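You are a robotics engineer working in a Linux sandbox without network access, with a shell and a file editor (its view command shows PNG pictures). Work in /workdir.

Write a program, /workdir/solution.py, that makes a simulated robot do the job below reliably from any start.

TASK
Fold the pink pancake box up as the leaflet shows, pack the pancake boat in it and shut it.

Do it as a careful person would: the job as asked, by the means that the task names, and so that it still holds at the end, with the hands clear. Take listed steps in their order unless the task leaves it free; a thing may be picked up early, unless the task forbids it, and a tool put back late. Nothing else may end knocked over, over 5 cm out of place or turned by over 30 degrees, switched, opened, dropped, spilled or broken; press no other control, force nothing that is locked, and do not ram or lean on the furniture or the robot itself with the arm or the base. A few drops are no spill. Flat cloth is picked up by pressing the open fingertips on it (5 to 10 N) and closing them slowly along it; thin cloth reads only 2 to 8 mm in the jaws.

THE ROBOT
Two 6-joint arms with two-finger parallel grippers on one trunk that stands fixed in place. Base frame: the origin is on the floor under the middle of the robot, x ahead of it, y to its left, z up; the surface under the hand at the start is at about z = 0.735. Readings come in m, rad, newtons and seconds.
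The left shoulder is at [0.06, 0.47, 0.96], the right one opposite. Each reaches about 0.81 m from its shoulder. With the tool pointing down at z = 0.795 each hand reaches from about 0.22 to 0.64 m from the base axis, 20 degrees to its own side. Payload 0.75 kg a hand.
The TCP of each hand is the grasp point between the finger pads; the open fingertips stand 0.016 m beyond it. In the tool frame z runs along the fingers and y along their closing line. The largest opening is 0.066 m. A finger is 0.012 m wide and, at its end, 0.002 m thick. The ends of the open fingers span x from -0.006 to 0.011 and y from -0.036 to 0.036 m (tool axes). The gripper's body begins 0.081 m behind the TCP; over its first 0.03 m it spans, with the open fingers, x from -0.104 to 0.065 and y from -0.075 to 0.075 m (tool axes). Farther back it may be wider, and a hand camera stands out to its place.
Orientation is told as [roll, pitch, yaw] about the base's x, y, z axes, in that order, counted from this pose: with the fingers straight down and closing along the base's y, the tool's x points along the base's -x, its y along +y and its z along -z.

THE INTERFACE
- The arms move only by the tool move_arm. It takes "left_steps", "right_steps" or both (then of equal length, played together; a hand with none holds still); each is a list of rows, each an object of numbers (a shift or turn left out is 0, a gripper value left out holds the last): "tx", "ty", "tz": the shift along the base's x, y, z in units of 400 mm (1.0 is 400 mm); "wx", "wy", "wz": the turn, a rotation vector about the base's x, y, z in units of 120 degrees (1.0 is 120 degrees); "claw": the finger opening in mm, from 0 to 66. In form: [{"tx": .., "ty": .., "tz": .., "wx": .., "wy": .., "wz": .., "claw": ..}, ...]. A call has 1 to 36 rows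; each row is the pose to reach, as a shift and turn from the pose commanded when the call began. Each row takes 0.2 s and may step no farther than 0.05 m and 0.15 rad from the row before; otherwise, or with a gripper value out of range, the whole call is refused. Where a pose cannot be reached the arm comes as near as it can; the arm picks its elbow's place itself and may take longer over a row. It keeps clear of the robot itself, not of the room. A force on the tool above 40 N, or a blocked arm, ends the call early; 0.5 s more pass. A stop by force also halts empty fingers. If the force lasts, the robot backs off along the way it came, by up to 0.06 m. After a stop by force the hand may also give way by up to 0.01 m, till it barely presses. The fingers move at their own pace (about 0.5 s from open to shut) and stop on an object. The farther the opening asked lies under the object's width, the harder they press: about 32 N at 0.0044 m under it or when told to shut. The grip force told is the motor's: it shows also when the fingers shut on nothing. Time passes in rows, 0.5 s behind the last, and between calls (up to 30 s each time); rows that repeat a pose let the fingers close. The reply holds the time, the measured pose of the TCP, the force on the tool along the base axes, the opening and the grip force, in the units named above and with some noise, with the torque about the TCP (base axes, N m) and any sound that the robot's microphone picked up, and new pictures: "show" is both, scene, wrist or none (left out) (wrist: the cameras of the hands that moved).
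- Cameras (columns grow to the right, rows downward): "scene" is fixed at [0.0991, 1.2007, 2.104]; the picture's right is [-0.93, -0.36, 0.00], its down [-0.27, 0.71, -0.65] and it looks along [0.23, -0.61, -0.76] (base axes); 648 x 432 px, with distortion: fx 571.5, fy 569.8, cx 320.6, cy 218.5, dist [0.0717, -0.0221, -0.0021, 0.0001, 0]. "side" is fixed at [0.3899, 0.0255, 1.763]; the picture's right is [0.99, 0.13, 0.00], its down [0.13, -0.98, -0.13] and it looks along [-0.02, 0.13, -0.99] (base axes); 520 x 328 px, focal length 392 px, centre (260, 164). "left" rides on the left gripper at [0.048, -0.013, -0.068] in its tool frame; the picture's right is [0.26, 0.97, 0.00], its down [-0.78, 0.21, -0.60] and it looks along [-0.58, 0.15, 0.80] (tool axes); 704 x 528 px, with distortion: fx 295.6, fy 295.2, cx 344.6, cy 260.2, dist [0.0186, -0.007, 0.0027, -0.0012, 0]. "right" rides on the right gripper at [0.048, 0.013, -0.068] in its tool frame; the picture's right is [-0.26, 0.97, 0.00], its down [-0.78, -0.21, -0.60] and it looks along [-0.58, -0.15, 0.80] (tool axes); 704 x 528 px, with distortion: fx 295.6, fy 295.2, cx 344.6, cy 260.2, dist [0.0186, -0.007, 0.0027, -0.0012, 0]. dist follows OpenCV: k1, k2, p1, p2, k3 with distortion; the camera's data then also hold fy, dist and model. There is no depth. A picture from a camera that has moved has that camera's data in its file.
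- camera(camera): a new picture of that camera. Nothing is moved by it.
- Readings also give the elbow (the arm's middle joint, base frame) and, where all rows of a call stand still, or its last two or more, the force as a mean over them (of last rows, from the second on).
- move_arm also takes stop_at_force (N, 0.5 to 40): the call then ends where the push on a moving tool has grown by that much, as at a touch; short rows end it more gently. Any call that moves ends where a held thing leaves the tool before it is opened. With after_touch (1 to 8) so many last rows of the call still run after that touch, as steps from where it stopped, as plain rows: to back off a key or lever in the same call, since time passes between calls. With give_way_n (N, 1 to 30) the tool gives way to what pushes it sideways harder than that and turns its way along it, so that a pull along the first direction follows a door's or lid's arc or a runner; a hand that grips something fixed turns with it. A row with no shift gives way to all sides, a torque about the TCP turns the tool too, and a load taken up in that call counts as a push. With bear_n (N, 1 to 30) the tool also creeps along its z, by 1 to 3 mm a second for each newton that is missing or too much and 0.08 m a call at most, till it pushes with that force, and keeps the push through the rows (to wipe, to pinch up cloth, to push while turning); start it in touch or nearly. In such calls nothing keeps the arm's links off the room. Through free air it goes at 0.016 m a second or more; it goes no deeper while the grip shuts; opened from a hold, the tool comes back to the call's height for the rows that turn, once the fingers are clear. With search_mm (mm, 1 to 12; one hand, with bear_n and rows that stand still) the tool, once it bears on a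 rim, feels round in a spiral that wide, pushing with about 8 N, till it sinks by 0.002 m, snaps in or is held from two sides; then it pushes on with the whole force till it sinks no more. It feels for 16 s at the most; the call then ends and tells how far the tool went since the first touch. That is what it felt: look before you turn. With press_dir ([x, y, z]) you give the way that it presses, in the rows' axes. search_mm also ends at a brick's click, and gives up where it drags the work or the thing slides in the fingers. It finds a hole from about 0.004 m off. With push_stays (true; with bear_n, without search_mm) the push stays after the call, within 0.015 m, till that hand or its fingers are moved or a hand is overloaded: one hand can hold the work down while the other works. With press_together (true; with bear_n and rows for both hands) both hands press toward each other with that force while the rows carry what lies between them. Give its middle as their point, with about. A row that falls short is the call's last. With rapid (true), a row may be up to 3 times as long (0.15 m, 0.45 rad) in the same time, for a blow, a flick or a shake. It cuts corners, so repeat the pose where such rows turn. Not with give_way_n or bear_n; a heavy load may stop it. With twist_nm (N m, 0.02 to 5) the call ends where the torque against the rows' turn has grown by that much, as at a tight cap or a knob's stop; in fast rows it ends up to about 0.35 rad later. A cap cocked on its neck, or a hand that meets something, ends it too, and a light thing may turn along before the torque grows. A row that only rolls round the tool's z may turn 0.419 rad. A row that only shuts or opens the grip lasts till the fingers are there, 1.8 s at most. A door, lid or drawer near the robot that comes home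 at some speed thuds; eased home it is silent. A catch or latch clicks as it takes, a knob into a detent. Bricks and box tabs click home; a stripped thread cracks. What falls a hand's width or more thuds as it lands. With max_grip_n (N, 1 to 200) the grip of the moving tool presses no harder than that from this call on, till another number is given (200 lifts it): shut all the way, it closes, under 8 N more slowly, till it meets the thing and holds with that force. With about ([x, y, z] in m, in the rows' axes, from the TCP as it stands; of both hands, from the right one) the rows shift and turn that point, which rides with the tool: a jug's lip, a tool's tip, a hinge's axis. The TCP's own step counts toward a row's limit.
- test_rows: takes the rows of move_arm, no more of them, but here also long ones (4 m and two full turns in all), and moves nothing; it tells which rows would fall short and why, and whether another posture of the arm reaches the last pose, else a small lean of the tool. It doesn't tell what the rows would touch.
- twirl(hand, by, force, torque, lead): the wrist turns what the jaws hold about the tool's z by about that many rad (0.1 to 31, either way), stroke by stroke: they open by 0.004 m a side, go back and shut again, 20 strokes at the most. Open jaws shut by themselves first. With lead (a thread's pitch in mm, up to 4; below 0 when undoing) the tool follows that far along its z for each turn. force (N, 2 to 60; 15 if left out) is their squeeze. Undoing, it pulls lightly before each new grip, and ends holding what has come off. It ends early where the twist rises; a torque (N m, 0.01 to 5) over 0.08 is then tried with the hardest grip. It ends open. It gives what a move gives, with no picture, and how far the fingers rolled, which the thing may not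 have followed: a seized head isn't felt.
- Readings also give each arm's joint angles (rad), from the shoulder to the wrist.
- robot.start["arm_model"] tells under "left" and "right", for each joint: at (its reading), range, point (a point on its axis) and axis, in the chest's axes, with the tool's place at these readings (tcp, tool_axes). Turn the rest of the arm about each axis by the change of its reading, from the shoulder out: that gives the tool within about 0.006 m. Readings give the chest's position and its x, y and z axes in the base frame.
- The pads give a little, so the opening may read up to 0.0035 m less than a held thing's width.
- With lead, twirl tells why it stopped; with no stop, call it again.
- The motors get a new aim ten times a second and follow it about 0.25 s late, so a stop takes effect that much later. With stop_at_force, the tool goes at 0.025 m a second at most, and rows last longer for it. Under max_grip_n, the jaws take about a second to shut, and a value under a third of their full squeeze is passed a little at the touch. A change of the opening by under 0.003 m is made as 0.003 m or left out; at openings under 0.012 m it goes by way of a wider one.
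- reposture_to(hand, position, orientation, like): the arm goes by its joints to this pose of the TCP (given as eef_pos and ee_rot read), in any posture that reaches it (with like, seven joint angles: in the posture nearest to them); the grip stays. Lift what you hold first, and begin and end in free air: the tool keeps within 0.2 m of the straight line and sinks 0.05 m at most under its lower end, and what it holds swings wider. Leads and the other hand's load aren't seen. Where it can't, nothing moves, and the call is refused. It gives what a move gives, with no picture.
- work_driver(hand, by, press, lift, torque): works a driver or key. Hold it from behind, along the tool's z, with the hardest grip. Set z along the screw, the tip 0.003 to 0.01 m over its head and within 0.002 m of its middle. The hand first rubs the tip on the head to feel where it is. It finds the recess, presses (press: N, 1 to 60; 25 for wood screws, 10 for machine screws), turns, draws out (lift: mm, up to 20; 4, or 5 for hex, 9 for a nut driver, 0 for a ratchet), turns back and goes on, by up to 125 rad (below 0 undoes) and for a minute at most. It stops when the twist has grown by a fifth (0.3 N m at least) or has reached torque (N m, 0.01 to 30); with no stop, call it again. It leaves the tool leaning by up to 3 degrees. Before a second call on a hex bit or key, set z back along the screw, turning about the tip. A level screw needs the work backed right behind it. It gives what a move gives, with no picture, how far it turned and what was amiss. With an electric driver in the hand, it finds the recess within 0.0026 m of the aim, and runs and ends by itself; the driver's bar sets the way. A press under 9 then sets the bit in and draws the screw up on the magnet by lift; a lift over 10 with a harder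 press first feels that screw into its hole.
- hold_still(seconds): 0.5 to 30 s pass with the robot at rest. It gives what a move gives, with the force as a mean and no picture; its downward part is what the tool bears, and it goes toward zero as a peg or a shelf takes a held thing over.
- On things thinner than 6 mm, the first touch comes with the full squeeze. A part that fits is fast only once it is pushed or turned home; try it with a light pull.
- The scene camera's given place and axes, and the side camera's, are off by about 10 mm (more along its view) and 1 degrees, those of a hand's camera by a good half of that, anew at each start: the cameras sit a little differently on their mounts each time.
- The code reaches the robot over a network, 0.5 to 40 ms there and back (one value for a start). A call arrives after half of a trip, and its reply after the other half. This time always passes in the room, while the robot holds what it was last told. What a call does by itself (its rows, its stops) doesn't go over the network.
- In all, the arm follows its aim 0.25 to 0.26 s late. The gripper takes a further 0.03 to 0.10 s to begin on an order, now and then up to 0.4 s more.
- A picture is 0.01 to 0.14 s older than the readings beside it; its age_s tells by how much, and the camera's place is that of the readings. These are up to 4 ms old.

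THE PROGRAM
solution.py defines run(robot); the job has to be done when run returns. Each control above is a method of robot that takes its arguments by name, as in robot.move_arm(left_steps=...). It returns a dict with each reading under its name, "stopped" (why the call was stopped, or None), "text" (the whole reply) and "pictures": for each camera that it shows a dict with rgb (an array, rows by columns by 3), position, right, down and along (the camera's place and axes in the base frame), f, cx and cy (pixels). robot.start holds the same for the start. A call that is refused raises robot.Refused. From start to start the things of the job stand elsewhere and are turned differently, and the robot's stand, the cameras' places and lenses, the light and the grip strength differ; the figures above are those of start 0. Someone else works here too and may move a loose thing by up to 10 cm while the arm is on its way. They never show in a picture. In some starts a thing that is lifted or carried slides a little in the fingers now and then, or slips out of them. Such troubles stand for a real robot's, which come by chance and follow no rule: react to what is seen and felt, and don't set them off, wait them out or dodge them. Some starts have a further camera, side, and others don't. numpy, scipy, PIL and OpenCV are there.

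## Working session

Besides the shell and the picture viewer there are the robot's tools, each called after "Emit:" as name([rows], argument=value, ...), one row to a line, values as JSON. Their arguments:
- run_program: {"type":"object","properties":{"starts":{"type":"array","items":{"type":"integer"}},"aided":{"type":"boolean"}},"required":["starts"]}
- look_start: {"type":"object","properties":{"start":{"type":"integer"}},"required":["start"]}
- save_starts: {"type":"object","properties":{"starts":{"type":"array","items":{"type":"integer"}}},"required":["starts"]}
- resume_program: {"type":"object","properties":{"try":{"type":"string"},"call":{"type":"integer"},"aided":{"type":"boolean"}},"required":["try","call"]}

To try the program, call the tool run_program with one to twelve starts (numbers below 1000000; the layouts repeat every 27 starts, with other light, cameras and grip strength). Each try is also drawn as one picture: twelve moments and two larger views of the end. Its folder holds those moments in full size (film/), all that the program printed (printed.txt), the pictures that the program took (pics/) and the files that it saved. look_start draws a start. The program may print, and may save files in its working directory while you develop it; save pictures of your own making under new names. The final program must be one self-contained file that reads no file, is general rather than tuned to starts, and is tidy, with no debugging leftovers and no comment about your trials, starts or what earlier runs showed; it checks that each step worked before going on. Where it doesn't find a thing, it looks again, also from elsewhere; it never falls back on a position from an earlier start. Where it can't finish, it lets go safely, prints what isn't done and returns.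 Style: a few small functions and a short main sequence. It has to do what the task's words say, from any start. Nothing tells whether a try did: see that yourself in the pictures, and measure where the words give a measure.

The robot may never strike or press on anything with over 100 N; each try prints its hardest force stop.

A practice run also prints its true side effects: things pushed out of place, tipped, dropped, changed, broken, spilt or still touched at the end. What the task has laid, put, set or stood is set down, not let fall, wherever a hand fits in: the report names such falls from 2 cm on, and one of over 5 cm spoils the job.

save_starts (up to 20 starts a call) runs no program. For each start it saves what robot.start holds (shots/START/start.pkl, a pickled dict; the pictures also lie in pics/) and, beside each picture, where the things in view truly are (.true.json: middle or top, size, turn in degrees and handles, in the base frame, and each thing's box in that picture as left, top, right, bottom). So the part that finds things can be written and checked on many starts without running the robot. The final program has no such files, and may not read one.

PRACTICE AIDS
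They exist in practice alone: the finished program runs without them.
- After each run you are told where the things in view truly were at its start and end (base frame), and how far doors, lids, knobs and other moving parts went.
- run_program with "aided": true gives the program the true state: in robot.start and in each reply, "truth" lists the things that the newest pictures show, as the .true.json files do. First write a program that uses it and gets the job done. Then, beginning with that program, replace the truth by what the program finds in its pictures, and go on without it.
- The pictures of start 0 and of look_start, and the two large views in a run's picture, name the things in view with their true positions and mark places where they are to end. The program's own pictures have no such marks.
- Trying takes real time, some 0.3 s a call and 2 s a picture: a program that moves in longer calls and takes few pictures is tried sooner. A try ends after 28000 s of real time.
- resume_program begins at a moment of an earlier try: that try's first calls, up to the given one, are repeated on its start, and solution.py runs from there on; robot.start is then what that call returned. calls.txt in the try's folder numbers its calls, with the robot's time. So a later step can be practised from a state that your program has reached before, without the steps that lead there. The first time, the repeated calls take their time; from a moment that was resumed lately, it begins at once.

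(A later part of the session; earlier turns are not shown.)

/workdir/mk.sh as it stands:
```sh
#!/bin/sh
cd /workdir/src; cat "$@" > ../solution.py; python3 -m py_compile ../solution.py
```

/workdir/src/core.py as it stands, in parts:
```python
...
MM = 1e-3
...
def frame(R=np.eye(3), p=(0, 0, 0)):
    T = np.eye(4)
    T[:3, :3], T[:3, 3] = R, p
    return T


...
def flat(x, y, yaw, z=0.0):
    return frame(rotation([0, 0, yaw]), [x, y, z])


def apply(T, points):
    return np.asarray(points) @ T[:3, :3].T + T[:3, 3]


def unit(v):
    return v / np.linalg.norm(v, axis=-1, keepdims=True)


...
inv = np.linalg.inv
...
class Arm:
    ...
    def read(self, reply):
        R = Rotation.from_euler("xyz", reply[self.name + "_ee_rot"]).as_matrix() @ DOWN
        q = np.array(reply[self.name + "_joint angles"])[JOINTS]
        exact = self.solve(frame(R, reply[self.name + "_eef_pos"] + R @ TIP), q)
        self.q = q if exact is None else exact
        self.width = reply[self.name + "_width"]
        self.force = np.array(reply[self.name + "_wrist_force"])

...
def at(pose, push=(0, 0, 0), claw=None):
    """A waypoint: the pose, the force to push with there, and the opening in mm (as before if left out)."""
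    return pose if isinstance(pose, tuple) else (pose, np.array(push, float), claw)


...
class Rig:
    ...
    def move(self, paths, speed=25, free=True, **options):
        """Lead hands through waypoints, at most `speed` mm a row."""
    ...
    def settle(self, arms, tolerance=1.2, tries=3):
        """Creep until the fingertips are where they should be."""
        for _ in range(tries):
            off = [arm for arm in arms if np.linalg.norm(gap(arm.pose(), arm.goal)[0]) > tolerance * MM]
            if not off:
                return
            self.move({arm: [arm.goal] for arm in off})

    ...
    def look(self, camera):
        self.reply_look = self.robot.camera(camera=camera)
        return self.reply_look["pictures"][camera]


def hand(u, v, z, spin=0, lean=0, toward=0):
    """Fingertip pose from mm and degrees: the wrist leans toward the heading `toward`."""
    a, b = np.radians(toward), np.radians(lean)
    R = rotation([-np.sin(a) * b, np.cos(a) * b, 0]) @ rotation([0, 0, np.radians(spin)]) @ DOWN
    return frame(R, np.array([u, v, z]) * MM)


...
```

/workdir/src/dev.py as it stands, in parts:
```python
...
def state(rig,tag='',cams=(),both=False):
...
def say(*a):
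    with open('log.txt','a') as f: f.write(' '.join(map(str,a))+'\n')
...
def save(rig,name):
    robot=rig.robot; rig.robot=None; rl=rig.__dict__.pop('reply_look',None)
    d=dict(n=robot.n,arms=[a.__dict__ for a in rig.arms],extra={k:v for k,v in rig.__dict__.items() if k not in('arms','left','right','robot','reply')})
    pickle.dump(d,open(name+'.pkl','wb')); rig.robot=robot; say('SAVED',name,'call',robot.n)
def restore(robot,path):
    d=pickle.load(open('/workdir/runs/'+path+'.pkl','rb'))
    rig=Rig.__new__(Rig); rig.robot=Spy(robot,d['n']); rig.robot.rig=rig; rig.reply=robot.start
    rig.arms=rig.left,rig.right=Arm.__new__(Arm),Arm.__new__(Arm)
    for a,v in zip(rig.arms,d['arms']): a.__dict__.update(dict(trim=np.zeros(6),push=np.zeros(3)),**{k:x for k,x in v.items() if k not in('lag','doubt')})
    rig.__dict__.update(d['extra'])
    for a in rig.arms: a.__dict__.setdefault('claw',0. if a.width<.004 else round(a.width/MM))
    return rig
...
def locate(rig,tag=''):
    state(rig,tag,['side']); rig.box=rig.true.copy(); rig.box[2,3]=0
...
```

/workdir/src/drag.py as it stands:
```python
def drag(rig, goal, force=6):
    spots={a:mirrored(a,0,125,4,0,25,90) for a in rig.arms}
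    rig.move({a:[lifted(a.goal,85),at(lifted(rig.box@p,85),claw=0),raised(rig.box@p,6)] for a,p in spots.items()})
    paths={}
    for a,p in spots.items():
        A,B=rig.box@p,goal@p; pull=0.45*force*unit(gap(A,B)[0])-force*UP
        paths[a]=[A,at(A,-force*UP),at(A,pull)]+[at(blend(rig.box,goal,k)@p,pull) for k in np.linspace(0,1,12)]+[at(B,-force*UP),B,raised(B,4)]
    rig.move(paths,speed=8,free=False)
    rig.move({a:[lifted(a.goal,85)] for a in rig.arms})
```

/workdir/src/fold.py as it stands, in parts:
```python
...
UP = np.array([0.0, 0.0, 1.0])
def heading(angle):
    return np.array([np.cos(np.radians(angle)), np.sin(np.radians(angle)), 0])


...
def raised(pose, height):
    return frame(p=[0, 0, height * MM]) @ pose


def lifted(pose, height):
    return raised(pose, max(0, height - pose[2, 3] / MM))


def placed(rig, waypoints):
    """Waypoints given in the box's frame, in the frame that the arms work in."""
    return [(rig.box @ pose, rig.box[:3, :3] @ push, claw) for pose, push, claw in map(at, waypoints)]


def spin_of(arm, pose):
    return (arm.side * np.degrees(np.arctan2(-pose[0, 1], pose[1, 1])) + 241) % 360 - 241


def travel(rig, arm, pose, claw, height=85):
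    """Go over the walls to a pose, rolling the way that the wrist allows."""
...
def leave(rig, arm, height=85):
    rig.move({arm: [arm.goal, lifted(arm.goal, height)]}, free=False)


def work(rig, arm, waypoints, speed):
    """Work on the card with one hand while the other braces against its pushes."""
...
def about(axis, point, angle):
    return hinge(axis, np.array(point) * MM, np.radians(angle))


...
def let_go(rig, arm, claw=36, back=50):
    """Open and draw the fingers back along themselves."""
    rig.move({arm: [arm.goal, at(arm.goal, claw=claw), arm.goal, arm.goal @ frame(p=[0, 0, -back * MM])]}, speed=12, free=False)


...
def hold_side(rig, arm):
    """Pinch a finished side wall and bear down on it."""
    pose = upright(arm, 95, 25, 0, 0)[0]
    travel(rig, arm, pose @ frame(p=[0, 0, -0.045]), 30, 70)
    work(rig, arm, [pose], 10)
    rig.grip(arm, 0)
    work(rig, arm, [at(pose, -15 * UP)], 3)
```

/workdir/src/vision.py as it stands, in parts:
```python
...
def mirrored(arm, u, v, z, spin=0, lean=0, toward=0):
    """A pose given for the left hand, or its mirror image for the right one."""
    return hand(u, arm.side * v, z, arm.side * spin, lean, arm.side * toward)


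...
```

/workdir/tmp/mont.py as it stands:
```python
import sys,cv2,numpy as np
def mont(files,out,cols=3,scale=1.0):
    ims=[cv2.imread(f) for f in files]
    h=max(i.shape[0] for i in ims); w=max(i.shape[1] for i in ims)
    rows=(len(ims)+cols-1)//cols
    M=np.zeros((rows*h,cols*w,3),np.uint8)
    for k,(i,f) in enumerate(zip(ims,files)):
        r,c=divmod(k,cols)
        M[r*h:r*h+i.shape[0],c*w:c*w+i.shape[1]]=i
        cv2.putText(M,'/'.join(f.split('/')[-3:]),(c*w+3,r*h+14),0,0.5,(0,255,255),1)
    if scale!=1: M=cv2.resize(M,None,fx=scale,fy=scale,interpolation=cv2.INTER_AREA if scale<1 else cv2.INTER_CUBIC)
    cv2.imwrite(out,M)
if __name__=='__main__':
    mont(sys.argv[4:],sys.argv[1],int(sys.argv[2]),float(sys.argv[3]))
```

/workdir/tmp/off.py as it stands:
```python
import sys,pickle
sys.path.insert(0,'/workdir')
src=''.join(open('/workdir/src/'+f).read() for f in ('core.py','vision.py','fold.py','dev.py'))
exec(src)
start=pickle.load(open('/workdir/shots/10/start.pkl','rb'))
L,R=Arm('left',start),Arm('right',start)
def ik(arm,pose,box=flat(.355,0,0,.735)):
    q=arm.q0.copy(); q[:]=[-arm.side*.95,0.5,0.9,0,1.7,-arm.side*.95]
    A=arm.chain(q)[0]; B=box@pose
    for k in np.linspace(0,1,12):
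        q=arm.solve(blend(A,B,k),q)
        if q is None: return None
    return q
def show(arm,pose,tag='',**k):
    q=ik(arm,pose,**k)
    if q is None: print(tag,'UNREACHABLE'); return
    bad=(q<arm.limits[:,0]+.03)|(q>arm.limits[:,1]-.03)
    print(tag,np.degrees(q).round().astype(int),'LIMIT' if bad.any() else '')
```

View /workdir/tmp/a.png

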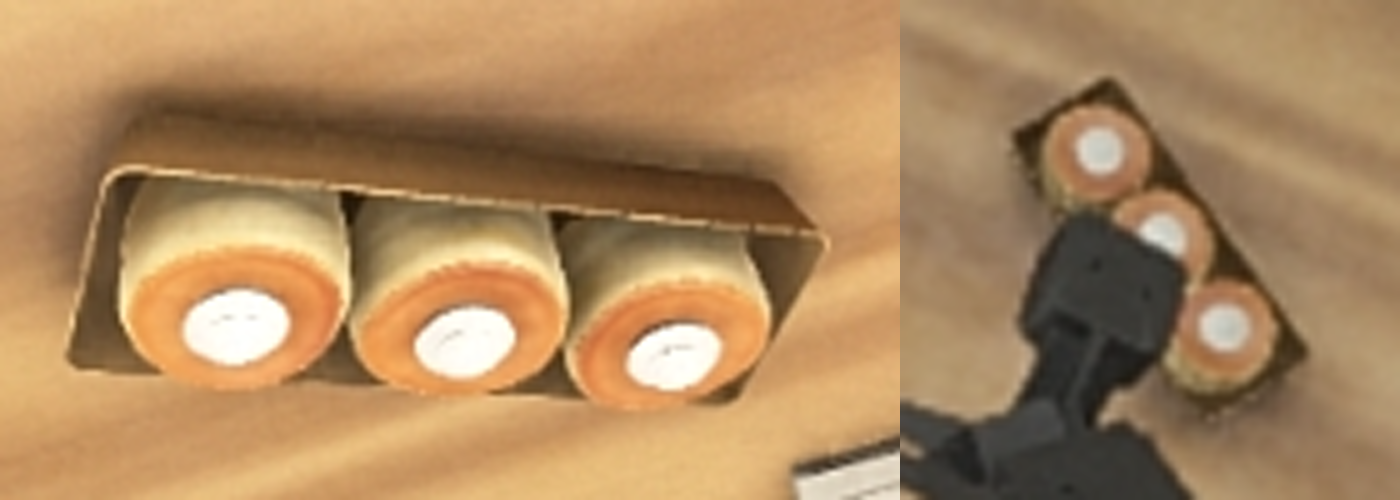

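```bash
cd /workdir; cat > src/lid.py <<'E'


# ---------------------------------------------------------------- boat and lid

def lid_frame(angle):
    """Turns what is given for the upright lid to where it is when shut by `angle`."""
    return about([0, -1, 0], [59, 0, 59.6], angle)


def set_lid_back(rig, arm):
    """Bend the lid back so that the hand has room over the box."""
    def touch(angle):
        return mirrored(arm, *apply(lid_frame(angle), np.array([52, 50, 163]) * MM) / MM, 0, 28, 170)
    travel(rig, arm, touch(12), 0, 150)
    work(rig, arm, [touch(-10), touch(-25), at(touch(-38), [2, 0, -1])], 6)
    state(rig,'  back',['side'],both=True)
    rig.robot.hold_still(seconds=5)
    work(rig, arm, [touch(-15), touch(12)], 10)


def pack(rig, arm, boat):
    yaw = np.degrees(np.arctan2(boat[1, 0], boat[0, 0])) % 180
    grip = hand(*boat[:2, 3] / MM, 10, yaw)
    travel(rig, arm, inv(rig.box) @ raised(grip, 40), 66, 110)
    rig.move({arm: [grip]}, speed=8)
    rig.settle([arm])
    rig.grip(arm, 0, max_grip_n=5)
    rig.robot.hold_still(seconds=1)
    state(rig,'  gripped %.1f %.1f'%(arm.width/MM,rig.reply[arm.name+'_gripper_force']),[arm.name],both=True)
    rig.move({arm: [raised(grip, 85)]}, speed=12)
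    state(rig,'  lifted %.1f'%(arm.width/MM),[arm.name])
    say([t for t in rig.reply_look['truth'] if 'boat' in t['name']])
    down = hand(13, -5, 18.5, 90, 12, 180)
    rig.move({arm: placed(rig, [hand(-5, -190, 100, 90, 12, 180), hand(3, -5, 100, 90, 12, 180), raised(down, 45)])}, speed=15)
    rig.settle([arm])
    state(rig,'  over %.1f'%(arm.width/MM),[arm.name,'side'])
    rig.move({arm: placed(rig, [down])}, speed=5)
    rig.settle([arm])
    state(rig,'  down %.1f'%(arm.width/MM),[arm.name,'side','scene'])
    say([t for t in rig.reply_look['truth'] if 'boat' in t['name']])
    rig.grip(arm, 63, max_grip_n=200)
    rig.move({arm: placed(rig, [raised(down, 25), hand(0, -5, 100, 90, 12, 180), hand(-40, -150, 110, 90, 12, 180)])}, speed=12)


def hold_rim(rig, arm):
    """Bear down on the top of a side wall, clear of the lid and its wings."""
    pose = mirrored(arm, -10, 94.5, 62, 0, 38, 90)
    travel(rig, arm, raised(pose, 6), 0, 90)
    rig.move({arm: placed(rig, [pose, at(pose, [0, -2 * arm.side, -16])])}, speed=4)


def fold_wing(rig, arm, lid, width=10):
    """Lead the wing round with the inner finger, then squeeze it against the lid."""
    def peg(angle, claw):
        u, v = np.array([59, 86.9]) + 32 * heading(90 + angle)[:2]
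        return at(lid_frame(lid) @ mirrored(arm, u + claw / 2, v - 4, 120, -90, np.interp(angle, [-60, 90], [25, 42]), 90), claw=claw)
    travel(rig, arm, peg(-40, 0)[0], 0, 185)
    work(rig, arm, [peg(a, np.clip(a + 30, 0, 48)) for a in range(-20, 41, 20)], 6)
    state(rig,'  led',['side'],both=True)
    work(rig, arm, [peg(a, 48) for a in range(60, 121, 20)], 6)
    state(rig,'  led',['side'])
    work(rig, arm, [peg(135, 30), peg(150, 20), peg(165, width)], 3)
    state(rig,'  squeezed',['side','scene'],both=True)
    rig.robot.hold_still(seconds=7)
    work(rig, arm, [peg(150, 24), peg(120, 44), peg(95, 50), peg(65, 50)], 8)
    leave(rig, arm, 190)
E
cat > src/exp.py <<'E'
def run(robot):
    rig=restore(robot,'037_start10/sides'); L,R=rig.arms
    locate(rig)
    hold_side(rig,R); locate(rig,'held')
    set_lid_back(rig,L); travel(rig,L,mirrored(L,-60,190,150,0,10,90),66,110)
    let_go(rig,R,30); locate(rig,'free')
    rig.look('side'); t=[t for t in rig.reply_look['truth'] if 'boat' in t['name']][0]
    boat=inv(rig.W)@flat(*t['centre'][:2],np.radians(t['yaw']),.735)
    rig.move({R:[lifted(R.goal,110),rig.box@mirrored(R,-20,170,110,0,0,90)]})
    pack(rig,R,boat); locate(rig,'packed'); state(rig,'',['scene'])
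    say([t for t in rig.reply_look['truth'] if 'boat' in t['name']])
    save(rig,'packed')
    for arm,other in ((L,R),(R,L)):
        rig.move({arm:[lifted(arm.goal,130),rig.box@mirrored(arm,-20,190,150,-45,15,90)]})
        rig.move({other:[lifted(other.goal,110),rig.box@mirrored(other,-20,170,110,0,25,90)]})
        hold_rim(rig,other); locate(rig,'held')
        fold_wing(rig,arm,-18); locate(rig,'free')
        if arm is L: leave(rig,other)
    save(rig,'wings')
E
./mk.sh core.py vision.py fold.py lid.py dev.py drag.py exp.py
sed -i "s/'fold.py','dev.py'/'fold.py','lid.py','dev.py'/" tmp/off.py
cat > tmp/t.py <<'E'
exec(open('/workdir/tmp/off.py').read())
B=flat(.356,0,0,.735)
for angle in (12,-38): show(L,mirrored(L, *apply(lid_frame(angle), np.array([52, 50, 163]) * MM) / MM, 0, 28, 170),'back',box=B)
for angle,claw in ((-40,0),(0,30),(90,48),(165,10)):
    u, v = np.array([59, 86.9]) + 32 * heading(90 + angle)[:2]
    show(L,lid_frame(-18) @ mirrored(L, u + claw / 2, v - 4, 120, -90, np.interp(angle, [-60, 90], [25, 42]), 90),'wing',box=B)
u, v = np.array([59, 86.9]) + 32 * heading(50)[:2]
show(L,lifted(lid_frame(-18) @ mirrored(L, u, v - 4, 120, -90, 27, 90),185),'wing',box=B)
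show(R,hand(13, -5, 18.5, 90, 12, 180),'boat',box=B); show(R,hand(3, -5, 100, 90, 12, 180),'boat',box=B)
E
python3 tmp/t.py
```

```text
back [ 60  26  86 -27  52  74] 
back [ 52  37  71 -23  53  63] 
wing [ 30  43  69  34  72 -67] 
wing [ 29  40  76  39  68 -72] 
wing [ 31  37  85  53  61 -81] 
wing [ 33  40  78  52  61 -76] 
wing [ 31  38  63  32  81 -61] 
boat [ 61  51  66 -12  57 -23] 
boat [ 62  43  65 -12  67 -24] 
```

Emit:
resume_program(try="037_start10", call=292, aided=true)

```text
start 10: the program crashed; ended at 571 s after 55 calls; force stops 0; side effects: none; picture: runs/038_start10/film.png
truly, at the start (base frame, m): pink pancake box middle [0.305, 0.002, 0.736], turned -92.0 degrees; pancake boat middle [0.484, -0.24, 0.753], turned 55.0 degrees; pink pancake box inside top [0.309, 0.001, 0.738], turned -92.0 degrees; pink pancake box left outer wall middle [0.309, 0.129, 0.736], turned to -0.0 degrees (shut 90.0, open 0.0); pink pancake box left back ear middle [0.395, 0.12, 0.736], turned to 0.0 degrees (shut 90.0, open 0.0); pink pancake box left wall top middle [0.31, 0.161, 0.736], turned to 0.0 degrees (shut 90.0, open 0.0); pink pancake box left inner wall middle [0.311, 0.193, 0.736], turned to 0.0 degrees (shut 90.0, open 0.0); pink pancake box right inner wall middle [0.3, -0.19, 0.736], turned to 0.0 degrees (shut 90.0, open 0.0); pink pancake box back wall middle [0.393, -0.001, 0.736], turned to -0.0 degrees (shut 90.0, open 0.0); pink pancake box left front ear middle [0.222, 0.125, 0.736], turned to -0.0 degrees (shut 90.0, open 0.0); pink pancake box right wall top middle [0.301, -0.158, 0.736], turned to 0.0 degrees (shut 90.0, open 0.0); pink pancake box left lid wing middle [0.484, 0.105, 0.736], turned to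 0.0 degrees (shut 90.0, open 0.0); pink pancake box right outer wall middle [0.302, -0.126, 0.736], turned to -0.0 degrees (shut 90.0, open 0.0); pink pancake box front wall middle [0.218, 0.004, 0.736], turned to 0.0 degrees (shut 90.0, open 0.0); pink pancake box right back ear middle [0.389, -0.122, 0.736], turned to 0.0 degrees (shut 90.0, open 0.0); pink pancake box lid middle [0.48, -0.003, 0.736], turned to -0.0 degrees (shut 90.0, open 0.0)
truly, at the end (base frame, m): pink pancake box middle [0.347, 0.231, 0.791], turned -148.0 degrees; pancake boat middle [0.371, -0.007, 0.753], turned 87.0 degrees; pink pancake box inside top [0.349, 0.229, 0.788], turned -148.0 degrees; pink pancake box right front ear middle [0.275, 0.167, 0.832], turned to 89.5 degrees (shut 90.0, open 0.0); pink pancake box right outer wall middle [0.279, 0.155, 0.801], turned to 89.5 degrees (shut 90.0, open 0.0); pink pancake box right inner wall middle [0.285, 0.159, 0.801], turned to 88.4 degrees (shut 90.0, open 0.0); pink pancake box right wall top middle [0.296, 0.134, 0.811], turned to 90.9 degrees (shut 90.0, open 0.0); pink pancake box left front ear middle [0.436, 0.269, 0.832], turned to 89.6 degrees (shut 90.0, open 0.0); pink pancake box left outer wall middle [0.445, 0.26, 0.801], turned to 89.5 degrees (shut 90.0, open 0.0); pink pancake box left inner wall middle [0.44, 0.256, 0.802], turned to 92.2 degrees (shut 90.0, open 0.0); pink pancake box left wall top middle [0.457, 0.235, 0.811], turned to 87.1 degrees (shut 90.0, open 0.0); pink pancake box front wall middle [0.351, 0.225, 0.857], turned to 89.5 degrees (shut 90.0, open 0.0); pink pancake box left back ear middle [0.447, 0.25, 0.77], turned to 89.6 degrees (shut 90.0, open 0.0); pink pancake box right lid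 wing middle [0.326, 0.061, 0.765], turned to -1.0 degrees (shut 90.0, open 0.0); pink pancake box back wall middle [0.373, 0.191, 0.746], turned to 90.4 degrees (shut 90.0, open 0.0); pink pancake box left lid wing middle [0.51, 0.177, 0.765], turned to 0.2 degrees (shut 90.0, open 0.0)
truly, parts that move: pink pancake box left outer wall turns from 90 (shut) to 0 (open) degrees: -0 at the start, -0.2 to 90.6 on the way, 89.5 at the end; pink pancake box left back ear turns from 90 (shut) to 0 (open) degrees: 0 at the start, 0 to 96.4 on the way, 89.6 at the end; pink pancake box left wall top turns from 90 (shut) to 0 (open) degrees: 0 at the start, 0 to 98.8 on the way, 87.1 at the end; pink pancake box left inner wall turns from 90 (shut) to 0 (open) degrees: 0 at the start, 0 to 110.6 on the way, 92.2 at the end; pink pancake box right inner wall turns from 90 (shut) to 0 (open) degrees: 0 at the start, 0 to 88.4 on the way, 88.4 at the end; pink pancake box back wall turns from 90 (shut) to 0 (open) degrees: -0 at the start, -0 to 90.5 on the way, 90.4 at the end; pink pancake box left front ear turns from 90 (shut) to 0 (open) degrees: -0 at the start, -0 to 104.4 on the way, 89.6 at the end; pink pancake box right wall top turns from 90 (shut) to 0 (open) degrees: 0 at the start, 0 to 93.5 on the way, 90.9 at the end
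Traceback (most recent call last):
  File "solution.py", line 814, in run
    fold_wing(rig,arm,-18); locate(rig,'free')
    ~~~~~~~~~^^^^^^^^^^^^^
  File "solution.py", line 704, in fold_wing
    travel(rig, arm, peg(-40, 0)[0], 0, 185)
    ~~~~~~^^^^^^^^^^^^^^^^^^^^^^^^^^^^^^^^^^
  File "solution.py", line 467, in travel
    rig.move({arm: [A, *half, at(B, claw=claw), pose]})
    ~~~~~~~~^^^^^^^^^^^^^^^^^^^^^^^^^^^^^^^^^^^^^^^^^^^
  File "solution.py", line 224, in move
    aims = {arm: arm.lead(trace(arm, waypoints, speed)) for arm, waypoints in paths.items()}
                 ~~~~~~~~^^^^^^^^^^^^^^^^^^^^^^^^^^^^^^
  File "solution.py", line 136, in lead
    wanted = self.joints(self.goal, last)
  File "solution.py", line 121, in joints
    raise Unfinished(f"the {self.name} hand cannot reach {goal[:3, 3].round(3)}")
<run_path>.Unfinished: the left hand cannot reach [0.179 0.227 0.185]
```

```bash
cd /workdir; cat > lg.sh <<'E'
#!/bin/sh
# lg.sh [regex of angles to hide]
cd /workdir/runs; d=$(ls -dt */ | head -1); echo $d; sed -E "s/ ($1)=-?[0-9]+//g" $d/log.txt
E
./lg.sh '[LR][bf]E|[LR][io]W|[LR]Wt'; ls runs/038_start10/pics/*scene.png | tail -4 | xargs python3 tmp/mont.py tmp/a.png 2 0.9
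```

```text
038_start10/
#293  box [51 1 0] -1.1 t0 Rlidwing=-1 fW=89 | r tip [-13 -188 131] err [0 1 1] F [0 0 -4]
#301 held box [51 -1 0] -1.1 t0 Rlidwing=-1 bW=90 fW=89 lid=-1 | r tip [24 -95 23] err [0 -1 -2] F [2 4 9]
#307   back box [53 -1 0] -2.3 t0 Rlidwing=-1 bW=86 fW=89 lid=-27 | l tip [166 42 147] err [-3 -4 2] F [-8 8 1] | r tip [24 -95 23] err [0 -1 -2] F [3 2 6]
#314 free box [53 -2 0] -1.7 t0 Rlidwing=-1 bW=89 fW=89 lid=-13 | r tip [11 -97 70] err [-1 -3 -3] F [3 4 -5]
#323   gripped 48.5 3.3 box [53 -2 0] -1.7 t0 Rlidwing=-1 bW=89 fW=89 lid=-13 | l tip [-7 192 148] err [-2 2 -2] F [0 -1 1] | r tip [185 -238 8] err [-2 -2 -2] F [0 0 3]
#325   lifted 48.5 box [53 -2 0] -1.7 t0 Rlidwing=-1 fW=89 lid=-13 | r tip [186 -235 94] err [0 1 -1] F [1 0 -5]
[{'name': 'pancake boat', 'centre': [0.486, -0.238, 0.839], 'size': [0.146, 0.056, 0.036], 'yaw': 55.0, 'tilt': 1, 'foot_top_z': [0.82, 0.858]}]
#329   over 48.5 box [24 178 3] -29.7 t2 Rlidwing=2 bW=90 fW=90 lid=-12 | r tip [66 -7 63] err [1 1 0] F [1 2 -4]
#336   down 48.5 box [26 244 47] -56.3 t53 Rlidwing=-1 bW=90 fW=90 lid=-12 | r tip [65 -8 19] err [-1 0 0] F [0 -1 1]
[{'name': 'pancake boat', 'centre': [0.368, -0.007, 0.764], 'size': [0.146, 0.056, 0.036], 'yaw': 87.0, 'tilt': 13, 'foot_top_z': [0.739, 0.79]}]
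#339 packed box [35 230 55] -56.4 t70 Rlidwing=-1 bW=90 fW=90 lid=-11 | r tip [9 -150 109] err [0 1 -1] F [3 6 -1]
#340  box [35 230 55] -56.4 t70 Rlidwing=-1 bW=90 fW=90 lid=-11 | r tip [9 -150 109] err [0 1 -1] F [3 6 -1]
[{'name': 'pancake boat', 'centre': [0.371, -0.007, 0.753], 'size': [0.146, 0.056, 0.036], 'yaw': 87.0, 'tilt': 0, 'foot_top_z': [0.735, 0.771]}]
SAVED packed call 340
STOPPED None ["row 2 (row 2: the arm would meet the robot's body; short by 0.008 m and 0.017 rad)"]
STOPPED None ["row 2 (row 2: the arm would meet the robot's body; short by 0.004 m and 0.0 rad)"]
#347 held box [35 230 55] -56.4 t70 Rlidwing=-1 bW=90 fW=90 lid=-11 | r tip [-114 162 105] err [0 0 0] F [0 -7 0]
```

View /workdir/tmp/a.png

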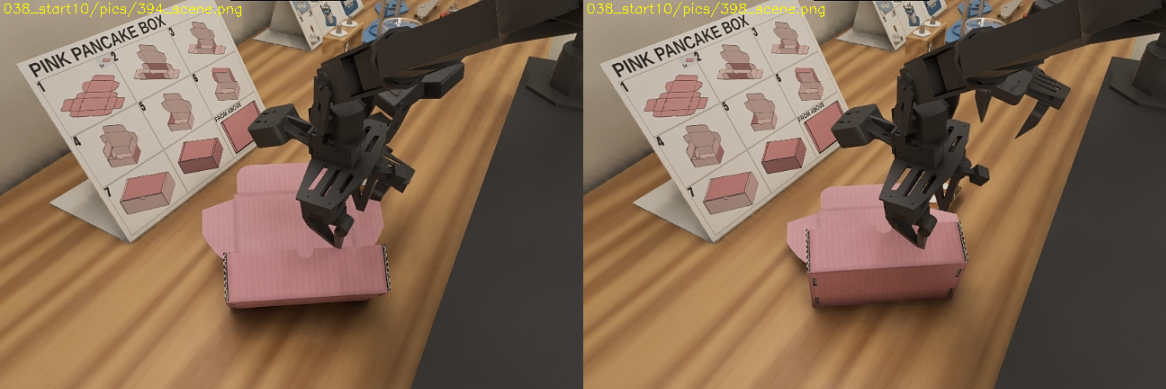

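```bash
cd /workdir
python3 - <<'E'
s=open('src/lid.py').read()
s=s.replace("hand(-5, -190, 100, 90, 12, 180)","hand(-10, -265, 100, 90, 12, 180)").replace("at(touch(-38), [2, 0, -1])","at(touch(-45), [2, 0, -1])").replace("rig.grip(arm, 63,","rig.grip(arm, 58,")
open('src/lid.py','w').write(s)
s=open('src/exp.py').read()
s=s.replace("locate(rig,'free')\n    rig.look","locate(rig,'free'); save(rig,'back')\n    rig.look")
open('src/exp.py','w').write(s)
E
./mk.sh core.py vision.py fold.py lid.py dev.py drag.py exp.py
```

```text
(no output)
```

Emit:
resume_program(try="037_start10", call=292, aided=true)

```text
start 10: the program ran to its end; ended at 633 s after 95 calls; force stops 0; side effects: pancake box left roll is still touched; picture: runs/039_start10/film.png
truly, at the start (base frame, m): pink pancake box middle [0.305, 0.002, 0.736], turned -92.0 degrees; pancake boat middle [0.484, -0.24, 0.753], turned 55.0 degrees; pink pancake box inside top [0.309, 0.001, 0.738], turned -92.0 degrees; pink pancake box left outer wall middle [0.309, 0.129, 0.736], turned to -0.0 degrees (shut 90.0, open 0.0); pink pancake box left back ear middle [0.395, 0.12, 0.736], turned to 0.0 degrees (shut 90.0, open 0.0); pink pancake box left wall top middle [0.31, 0.161, 0.736], turned to 0.0 degrees (shut 90.0, open 0.0); pink pancake box left inner wall middle [0.311, 0.193, 0.736], turned to 0.0 degrees (shut 90.0, open 0.0); pink pancake box right inner wall middle [0.3, -0.19, 0.736], turned to 0.0 degrees (shut 90.0, open 0.0); pink pancake box back wall middle [0.393, -0.001, 0.736], turned to -0.0 degrees (shut 90.0, open 0.0); pink pancake box left front ear middle [0.222, 0.125, 0.736], turned to -0.0 degrees (shut 90.0, open 0.0); pink pancake box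 right wall top middle [0.301, -0.158, 0.736], turned to 0.0 degrees (shut 90.0, open 0.0); pink pancake box left lid wing middle [0.484, 0.105, 0.736], turned to 0.0 degrees (shut 90.0, open 0.0); pink pancake box right outer wall middle [0.302, -0.126, 0.736], turned to -0.0 degrees (shut 90.0, open 0.0); pink pancake box front wall middle [0.218, 0.004, 0.736], turned to 0.0 degrees (shut 90.0, open 0.0); pink pancake box right back ear middle [0.389, -0.122, 0.736], turned to 0.0 degrees (shut 90.0, open 0.0); pink pancake box lid middle [0.48, -0.003, 0.736], turned to -0.0 degrees (shut 90.0, open 0.0)
truly, at the end (base frame, m): pink pancake box middle [0.358, -0.002, 0.736], turned -93.0 degrees; pancake boat middle [0.374, -0.008, 0.756], turned 87.0 degrees; pink pancake box inside top [0.362, -0.003, 0.738], turned -93.0 degrees; pink pancake box left wall top middle [0.363, 0.092, 0.795], turned to 87.1 degrees (shut 90.0, open 0.0); pink pancake box left outer wall middle [0.363, 0.096, 0.766], turned to 90.4 degrees (shut 90.0, open 0.0); pink pancake box left inner wall middle [0.363, 0.088, 0.766], turned to 92.1 degrees (shut 90.0, open 0.0); pink pancake box left front ear middle [0.33, 0.094, 0.764], turned to 90.0 degrees (shut 90.0, open 0.0); pink pancake box left lid wing middle [0.418, 0.103, 0.853], turned to 1.4 degrees (shut 90.0, open 0.0); pink pancake box right lid wing middle [0.406, -0.114, 0.853], turned to 1.4 degrees (shut 90.0, open 0.0); pink pancake box tuck flap middle [0.409, -0.005, 0.935], turned to -0.0 degrees (shut 90.0, open 0.0); pink pancake box front wall middle [0.298, 0.001, 0.765], turned to 89.5 degrees (shut 90.0, open 0.0); pink pancake box lid middle [0.413, -0.006, 0.852], turned to 2.1 degrees (shut 90.0, open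 0.0); pink pancake box back wall middle [0.416, -0.006, 0.766], turned to 90.8 degrees (shut 90.0, open 0.0); pink pancake box right wall top middle [0.352, -0.097, 0.794], turned to 91.0 degrees (shut 90.0, open 0.0); pink pancake box right back ear middle [0.384, -0.099, 0.764], turned to 89.9 degrees (shut 90.0, open 0.0); pink pancake box right outer wall middle [0.352, -0.101, 0.766], turned to 89.5 degrees (shut 90.0, open 0.0)
truly, parts that move: pink pancake box left outer wall turns from 90 (shut) to 0 (open) degrees: -0 at the start, -0 to 90.4 on the way, 90.4 at the end; pink pancake box left back ear turns from 90 (shut) to 0 (open) degrees: 0 at the start, 0 to 90 on the way, 90 at the end; pink pancake box left wall top turns from 90 (shut) to 0 (open) degrees: 0 at the start, 0 to 87.2 on the way, 87.1 at the end; pink pancake box left inner wall turns from 90 (shut) to 0 (open) degrees: 0 at the start, 0 to 92.1 on the way, 92.1 at the end; pink pancake box right inner wall turns from 90 (shut) to 0 (open) degrees: 0 at the start, 0 to 88.3 on the way, 88.3 at the end; pink pancake box back wall turns from 90 (shut) to 0 (open) degrees: -0 at the start, -0 to 91.3 on the way, 90.8 at the end; pink pancake box left front ear turns from 90 (shut) to 0 (open) degrees: -0 at the start, -0 to 90 on the way, 90 at the end; pink pancake box right wall top turns from 90 (shut) to 0 (open) degrees: 0 at the start, 0 to 92.4 on the way, 91 at the end
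```

```bash
cd /workdir; ./lg.sh '[LR][bf]E|[LR][io]W|[LR]Wt'; ls runs/039_start10/pics/*scene.png | tail -4 | xargs python3 tmp/mont.py tmp/a.png 2 0.9
```

```text
039_start10/
#293  box [51 1 0] -1.1 t0 Rlidwing=-1 fW=89 | r tip [-13 -188 131] err [0 1 1] F [0 0 -4]
#299 held box [51 -1 0] -1.1 t0 Rlidwing=-1 bW=90 fW=89 lid=-1 | r tip [25 -96 23] err [0 -2 -2] F [0 -2 8]
#305   back box [53 -2 0] -2.3 t0 Rlidwing=-1 bW=86 fW=89 lid=-33 | l tip [176 41 141] err [-3 -5 4] F [-7 6 1] | r tip [24 -95 23] err [0 -1 -2] F [5 4 8]
#313 free box [53 -2 0] -1.7 t0 Rlidwing=-1 bW=89 fW=89 lid=-17 | r tip [11 -95 71] err [-1 -1 -2] F [4 6 -4]
SAVED back call 313
#326   gripped 48.8 2.4 box [53 -2 0] -1.7 t0 Rlidwing=-1 bW=89 fW=89 lid=-17 | l tip [-6 191 150] err [-1 1 0] F [2 -2 -1] | r tip [186 -237 9] err [0 0 -1] F [-6 -3 2]
#328   lifted 48.8 box [53 -2 0] -1.7 t0 Rlidwing=-1 fW=89 lid=-17 | r tip [186 -235 93] err [0 2 -2] F [2 1 -4]
[{'name': 'pancake boat', 'centre': [0.485, -0.239, 0.837], 'size': [0.146, 0.056, 0.036], 'yaw': 55.0, 'tilt': 0, 'foot_top_z': [0.819, 0.855]}]
#334   over 48.8 box [53 -2 0] -1.7 t0 Rlidwing=-1 bW=89 fW=89 lid=-17 | r tip [66 -8 63] err [0 0 0] F [1 -1 -5]
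#341   down 48.8 box [53 -2 0] -1.7 t0 Rlidwing=-1 bW=89 fW=89 lid=-17 | r tip [68 -9 19] err [2 -1 1] F [-5 -9 2]
[{'name': 'pancake boat', 'centre': [0.371, -0.009, 0.763], 'size': [0.146, 0.056, 0.036], 'yaw': 87.0, 'tilt': 12, 'foot_top_z': [0.739, 0.787]}]
#344 packed box [53 -2 0] -1.7 t0 Rlidwing=-1 fW=89 lid=-17 | r tip [8 -151 110] err [0 0 0] F [3 7 -3]
#345  box [53 -2 0] -1.7 t0 Rlidwing=-1 fW=89 lid=-17 | r tip [8 -151 110] err [0 0 0] F [3 7 -3]
[{'name': 'pancake boat', 'centre': [0.374, -0.008, 0.756], 'size': [0.146, 0.056, 0.036], 'yaw': 86.0, 'tilt': 0, 'foot_top_z': [0.738, 0.774]}]
SAVED packed call 345
#352 held box [53 -2 0] -1.7 t0 Rlidwing=-1 bW=89 fW=89 lid=-17 | r tip [42 -97 61] err [2 0 -1] F [-4 -3 19]
#356   led box [53 -2 1] -1.7 t0 Llidwing=10 Rlidwing=-1 bW=91 fW=89 lid=-4 | l tip [141 107 118] err [4 5 2] F [12 -4 -3] | r tip [42 -96 61] err [2 0 -1] F [-4 -4 22]
#358   led box [53 -2 0] -1.7 t0 Llidwing=5 Rlidwing=-1 bW=91 fW=89 lid=8 | l tip [132 65 121] err [3 3 3] F [-6 5 1] | r tip [42 -96 61] err [1 0 -1] F [-2 -2 20]
#361   squeezed box [53 -2 0] -1.7 t0 Llidwing=2 Rlidwing=-1 bW=91 fW=89 lid=1 | l tip [129 46 120] err [0 -1 2] F [-8 5 2] | r tip [42 -96 61] err [2 0 -1] F [-2 -2 18]
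#365 free box [53 -2 0] -1.7 t0 Llidwing=1 Rlidwing=-1 bW=91 fW=89 lid=2 | l tip [131 92 194] err [1 1 4] F [1 -1 -4]
#372 held box [53 -2 0] -1.7 t0 Llidwing=1 Rlidwing=-1 bW=91 fW=89 lid=2 | l tip [45 93 61] err [0 0 -1] F [-2 2 20]
#378   led box [53 -2 0] -1.7 t0 Llidwing=1 Rlidwing=3 bW=91 fW=90 lid=3 | l tip [46 93 61] err [0 0 -1] F [-2 1 22] | r tip [133 -115 115] err [2 -3 -1] F [9 4 -2]
#380   led box [53 -2 0] -1.7 t0 Llidwing=1 Rlidwing=4 bW=91 fW=90 lid=8 | l tip [46 93 61] err [0 0 -1] F [-3 1 22] | r tip [129 -74 117] err [3 -3 -1] F [-6 -5 2]
#383   squeezed box [53 -2 0] -1.7 t0 Llidwing=1 Rlidwing=2 bW=91 fW=90 lid=2 | l tip [46 93 61] err [0 0 -1] F [-2 2 22] | r tip [126 -57 117] err [0 0 -2] F [-8 -5 1]
#387 free box [53 -2 0] -1.7 t0 Llidwing=1 Rlidwing=1 bW=91 fW=90 lid=2 | r tip [125 -102 189] err [1 -1 -1] F [0 1 -4]
SAVED wings call 387
```

View /workdir/tmp/a.png

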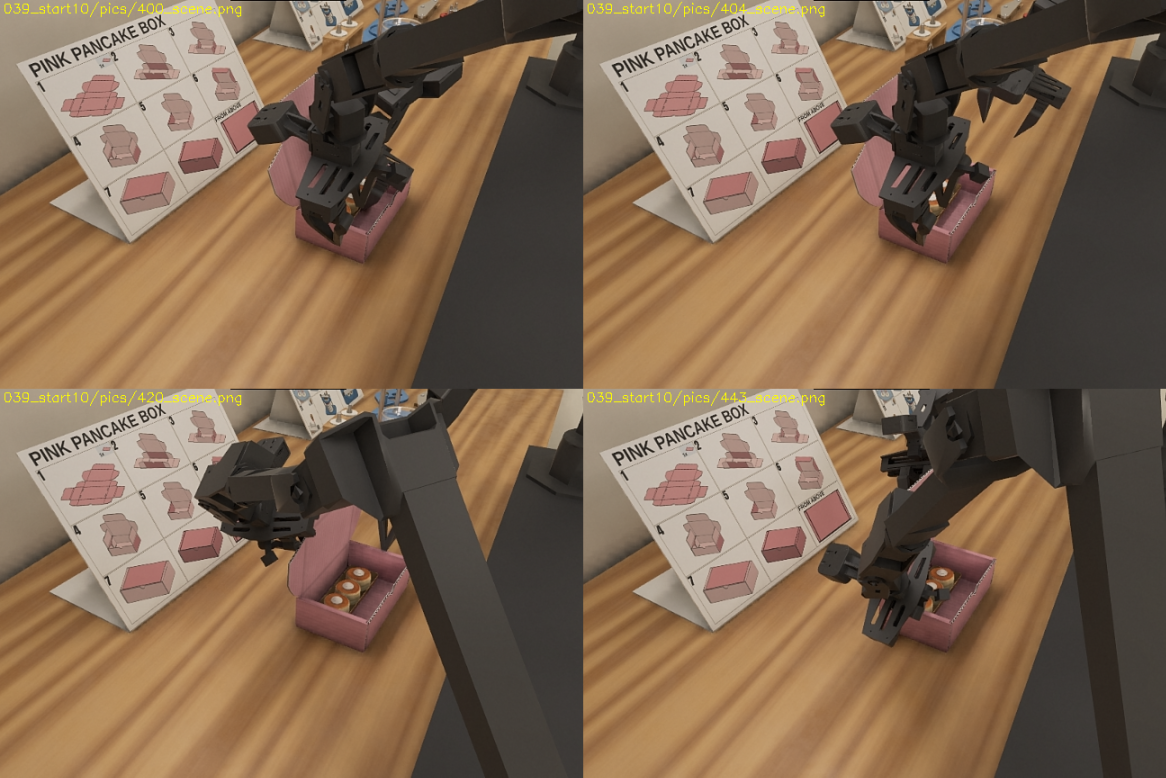

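```bash
cd /workdir
python3 - <<'E'
s=open('src/lid.py').read()
s=s[:s.index('def fold_wing')]
s+='''def straddle(corner, first, second, near, far, along, tilt):
    """Waypoint with one fingertip on each of two panels that leave a crease at `corner` in the ways `first` and `second`.

    The tips lie `near` and `far` mm from the crease, and the wrist is tilted from over the crease toward `along`."""
    tips = [corner + a * d + 1.5 * unit(a * (a @ b) - b) for a, b, d in ((first, second, near), (second, first, far))]
    y, middle = unit(tips[1] - tips[0]), (tips[0] + tips[1]) / 2
    out = unit(corner - middle - y * (y @ (corner - middle)))
    z = -out * np.cos(np.radians(tilt)) - along * np.sin(np.radians(tilt))
    y = y * -np.sign(np.cross(y, z)[2])
    return frame(np.transpose([np.cross(y, z), y, z]), middle * MM), min(66, np.linalg.norm(tips[1] - tips[0]))


def hold_middle(rig, arm):
    """Pinch the front wall near its middle and bear down on it."""
    pose = mirrored(arm, -59, 18, 32, -90, 25, 90)
    travel(rig, arm, pose @ frame(p=[0, 0, -0.045]), 30)
    work(rig, arm, [pose], 10)
    rig.grip(arm, 0)
    work(rig, arm, [at(pose, -14 * UP)], 3)


def fold_wing(rig, arm, lid):
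    """Swing the wing in by a pinch, then squeeze it against the lid."""
    def pinch(angle):
        return lid_frame(lid) @ about(arm.side * UP, [59, 86.9 * arm.side, 0], angle) @ mirrored(arm, 59, 117, 138, -90, 15, 90)

    def squeeze(angle, room=0):
        pose, claw = straddle(np.array([59, 86.9 * arm.side, 126]), heading(arm.side * (90 + angle)), heading(-90 * arm.side), 31, 31, UP, 50)
        return at(lid_frame(lid) @ pose, claw=min(66, claw + room))
    back = frame(p=[0, 0, -0.035])
    travel(rig, arm, pinch(0) @ back, 60, 170)
    work(rig, arm, [pinch(0)], 10)
    rig.grip(arm, 0)
    state(rig,'  pinched',['side'])
    work(rig, arm, [pinch(a) for a in range(15, 106, 15)], 8)
    state(rig,'  swung',['side'],both=True)
    rig.robot.hold_still(seconds=4)
    work(rig, arm, [pinch(a) for a in (90, 75, 62)], 8)
    let_go(rig, arm, 30, 40)
    state(rig,'  free',['side'])
    pose, _, claw = squeeze(55, 12)
    work(rig, arm, [at(pose @ back, claw=claw), pose], 12)
    state(rig,'  astride',['side'])
    work(rig, arm, [squeeze(a) for a in range(60, 121, 15)], 5)
    state(rig,'  led',['side'],both=True)
    work(rig, arm, [squeeze(a) for a in range(130, 171, 10)], 4)
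    state(rig,'  squeezed %.1f'%(arm.width/MM),['side','scene'],both=True)
    rig.robot.hold_still(seconds=7)
    work(rig, arm, [squeeze(150), squeeze(120, 4), squeeze(95, 12)], 8)
    let_go(rig, arm, 60, 55)
'''
open('src/lid.py','w').write(s)
E
cat > src/exp.py <<'E'
def run(robot):
    rig=restore(robot,'039_start10/packed'); L,R=rig.arms
    locate(rig)
    for arm,other in ((L,R),(R,L)):
        for a in (arm,other): travel(rig,a,mirrored(a,-30,200,170,-90,15,90),30,170)
        hold_middle(rig,other); locate(rig,'held')
        fold_wing(rig,arm,-15); locate(rig,'free')
        let_go(rig,other,30)
    save(rig,'wings')
E
./mk.sh core.py vision.py fold.py lid.py dev.py drag.py exp.py
cat > tmp/t.py <<'E'
exec(open('/workdir/tmp/off.py').read())
B=flat(.358,0,0,.735); lid=-15
for arm in (L,R):
  for angle in (0,50,105): show(arm,lid_frame(lid) @ about(arm.side * UP, [59, 86.9 * arm.side, 0], angle) @ mirrored(arm, 59, 117, 138, -90, 15, 90)@frame(p=[0,0,-.035]),'pinch',box=B)
  for angle in (55,90,170):
    pose, claw = straddle(np.array([59, 86.9 * arm.side, 126]), heading(arm.side * (90 + angle)), heading(-90 * arm.side), 31, 31, UP, 50)
    show(arm,lid_frame(lid)@pose,'sq %s %.0f spin %.0f'%((pose[:3,3]/MM).round(),claw,spin_of(arm,pose)),box=B)
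    show(arm,lid_frame(lid)@pose@frame(p=[0,0,-.05]),'  back',box=B)
E
python3 tmp/t.py
```

```text
pinch [ 34  38  62  21  84 -57] 
pinch [41 30 73 10 74  0] 
pinch [49 41 53 -2 89 63] 
sq [ 47.  81. 126.] 56 spin -152 UNREACHABLE
  back UNREACHABLE
sq [ 44.  72. 126.] 46 spin -135 [  31   59   43   47  100 -101] 
  back [ 28  65  25  48 110 -94] 
sq [ 56.  56. 126.] 8 spin -95 [ 33  40  76  49  64 -79] 
  back [ 29  36  76  47  69 -78] 
pinch [ 34  38  62  21  84 -57] 
pinch [41 30 73 10 74  0] 
pinch [49 41 53 -2 89 63] 
sq [ 47. -81. 126.] 56 spin -152 UNREACHABLE
  back UNREACHABLE
sq [ 44. -72. 126.] 46 spin -135 [  31   59   43   47  100 -101] 
  back [ 28  65  25  48 110 -94] 
sq [ 56. -56. 126.] 8 spin -95 [ 33  40  76  49  64 -79] 
  back [ 29  36  76  47  69 -78] 
```

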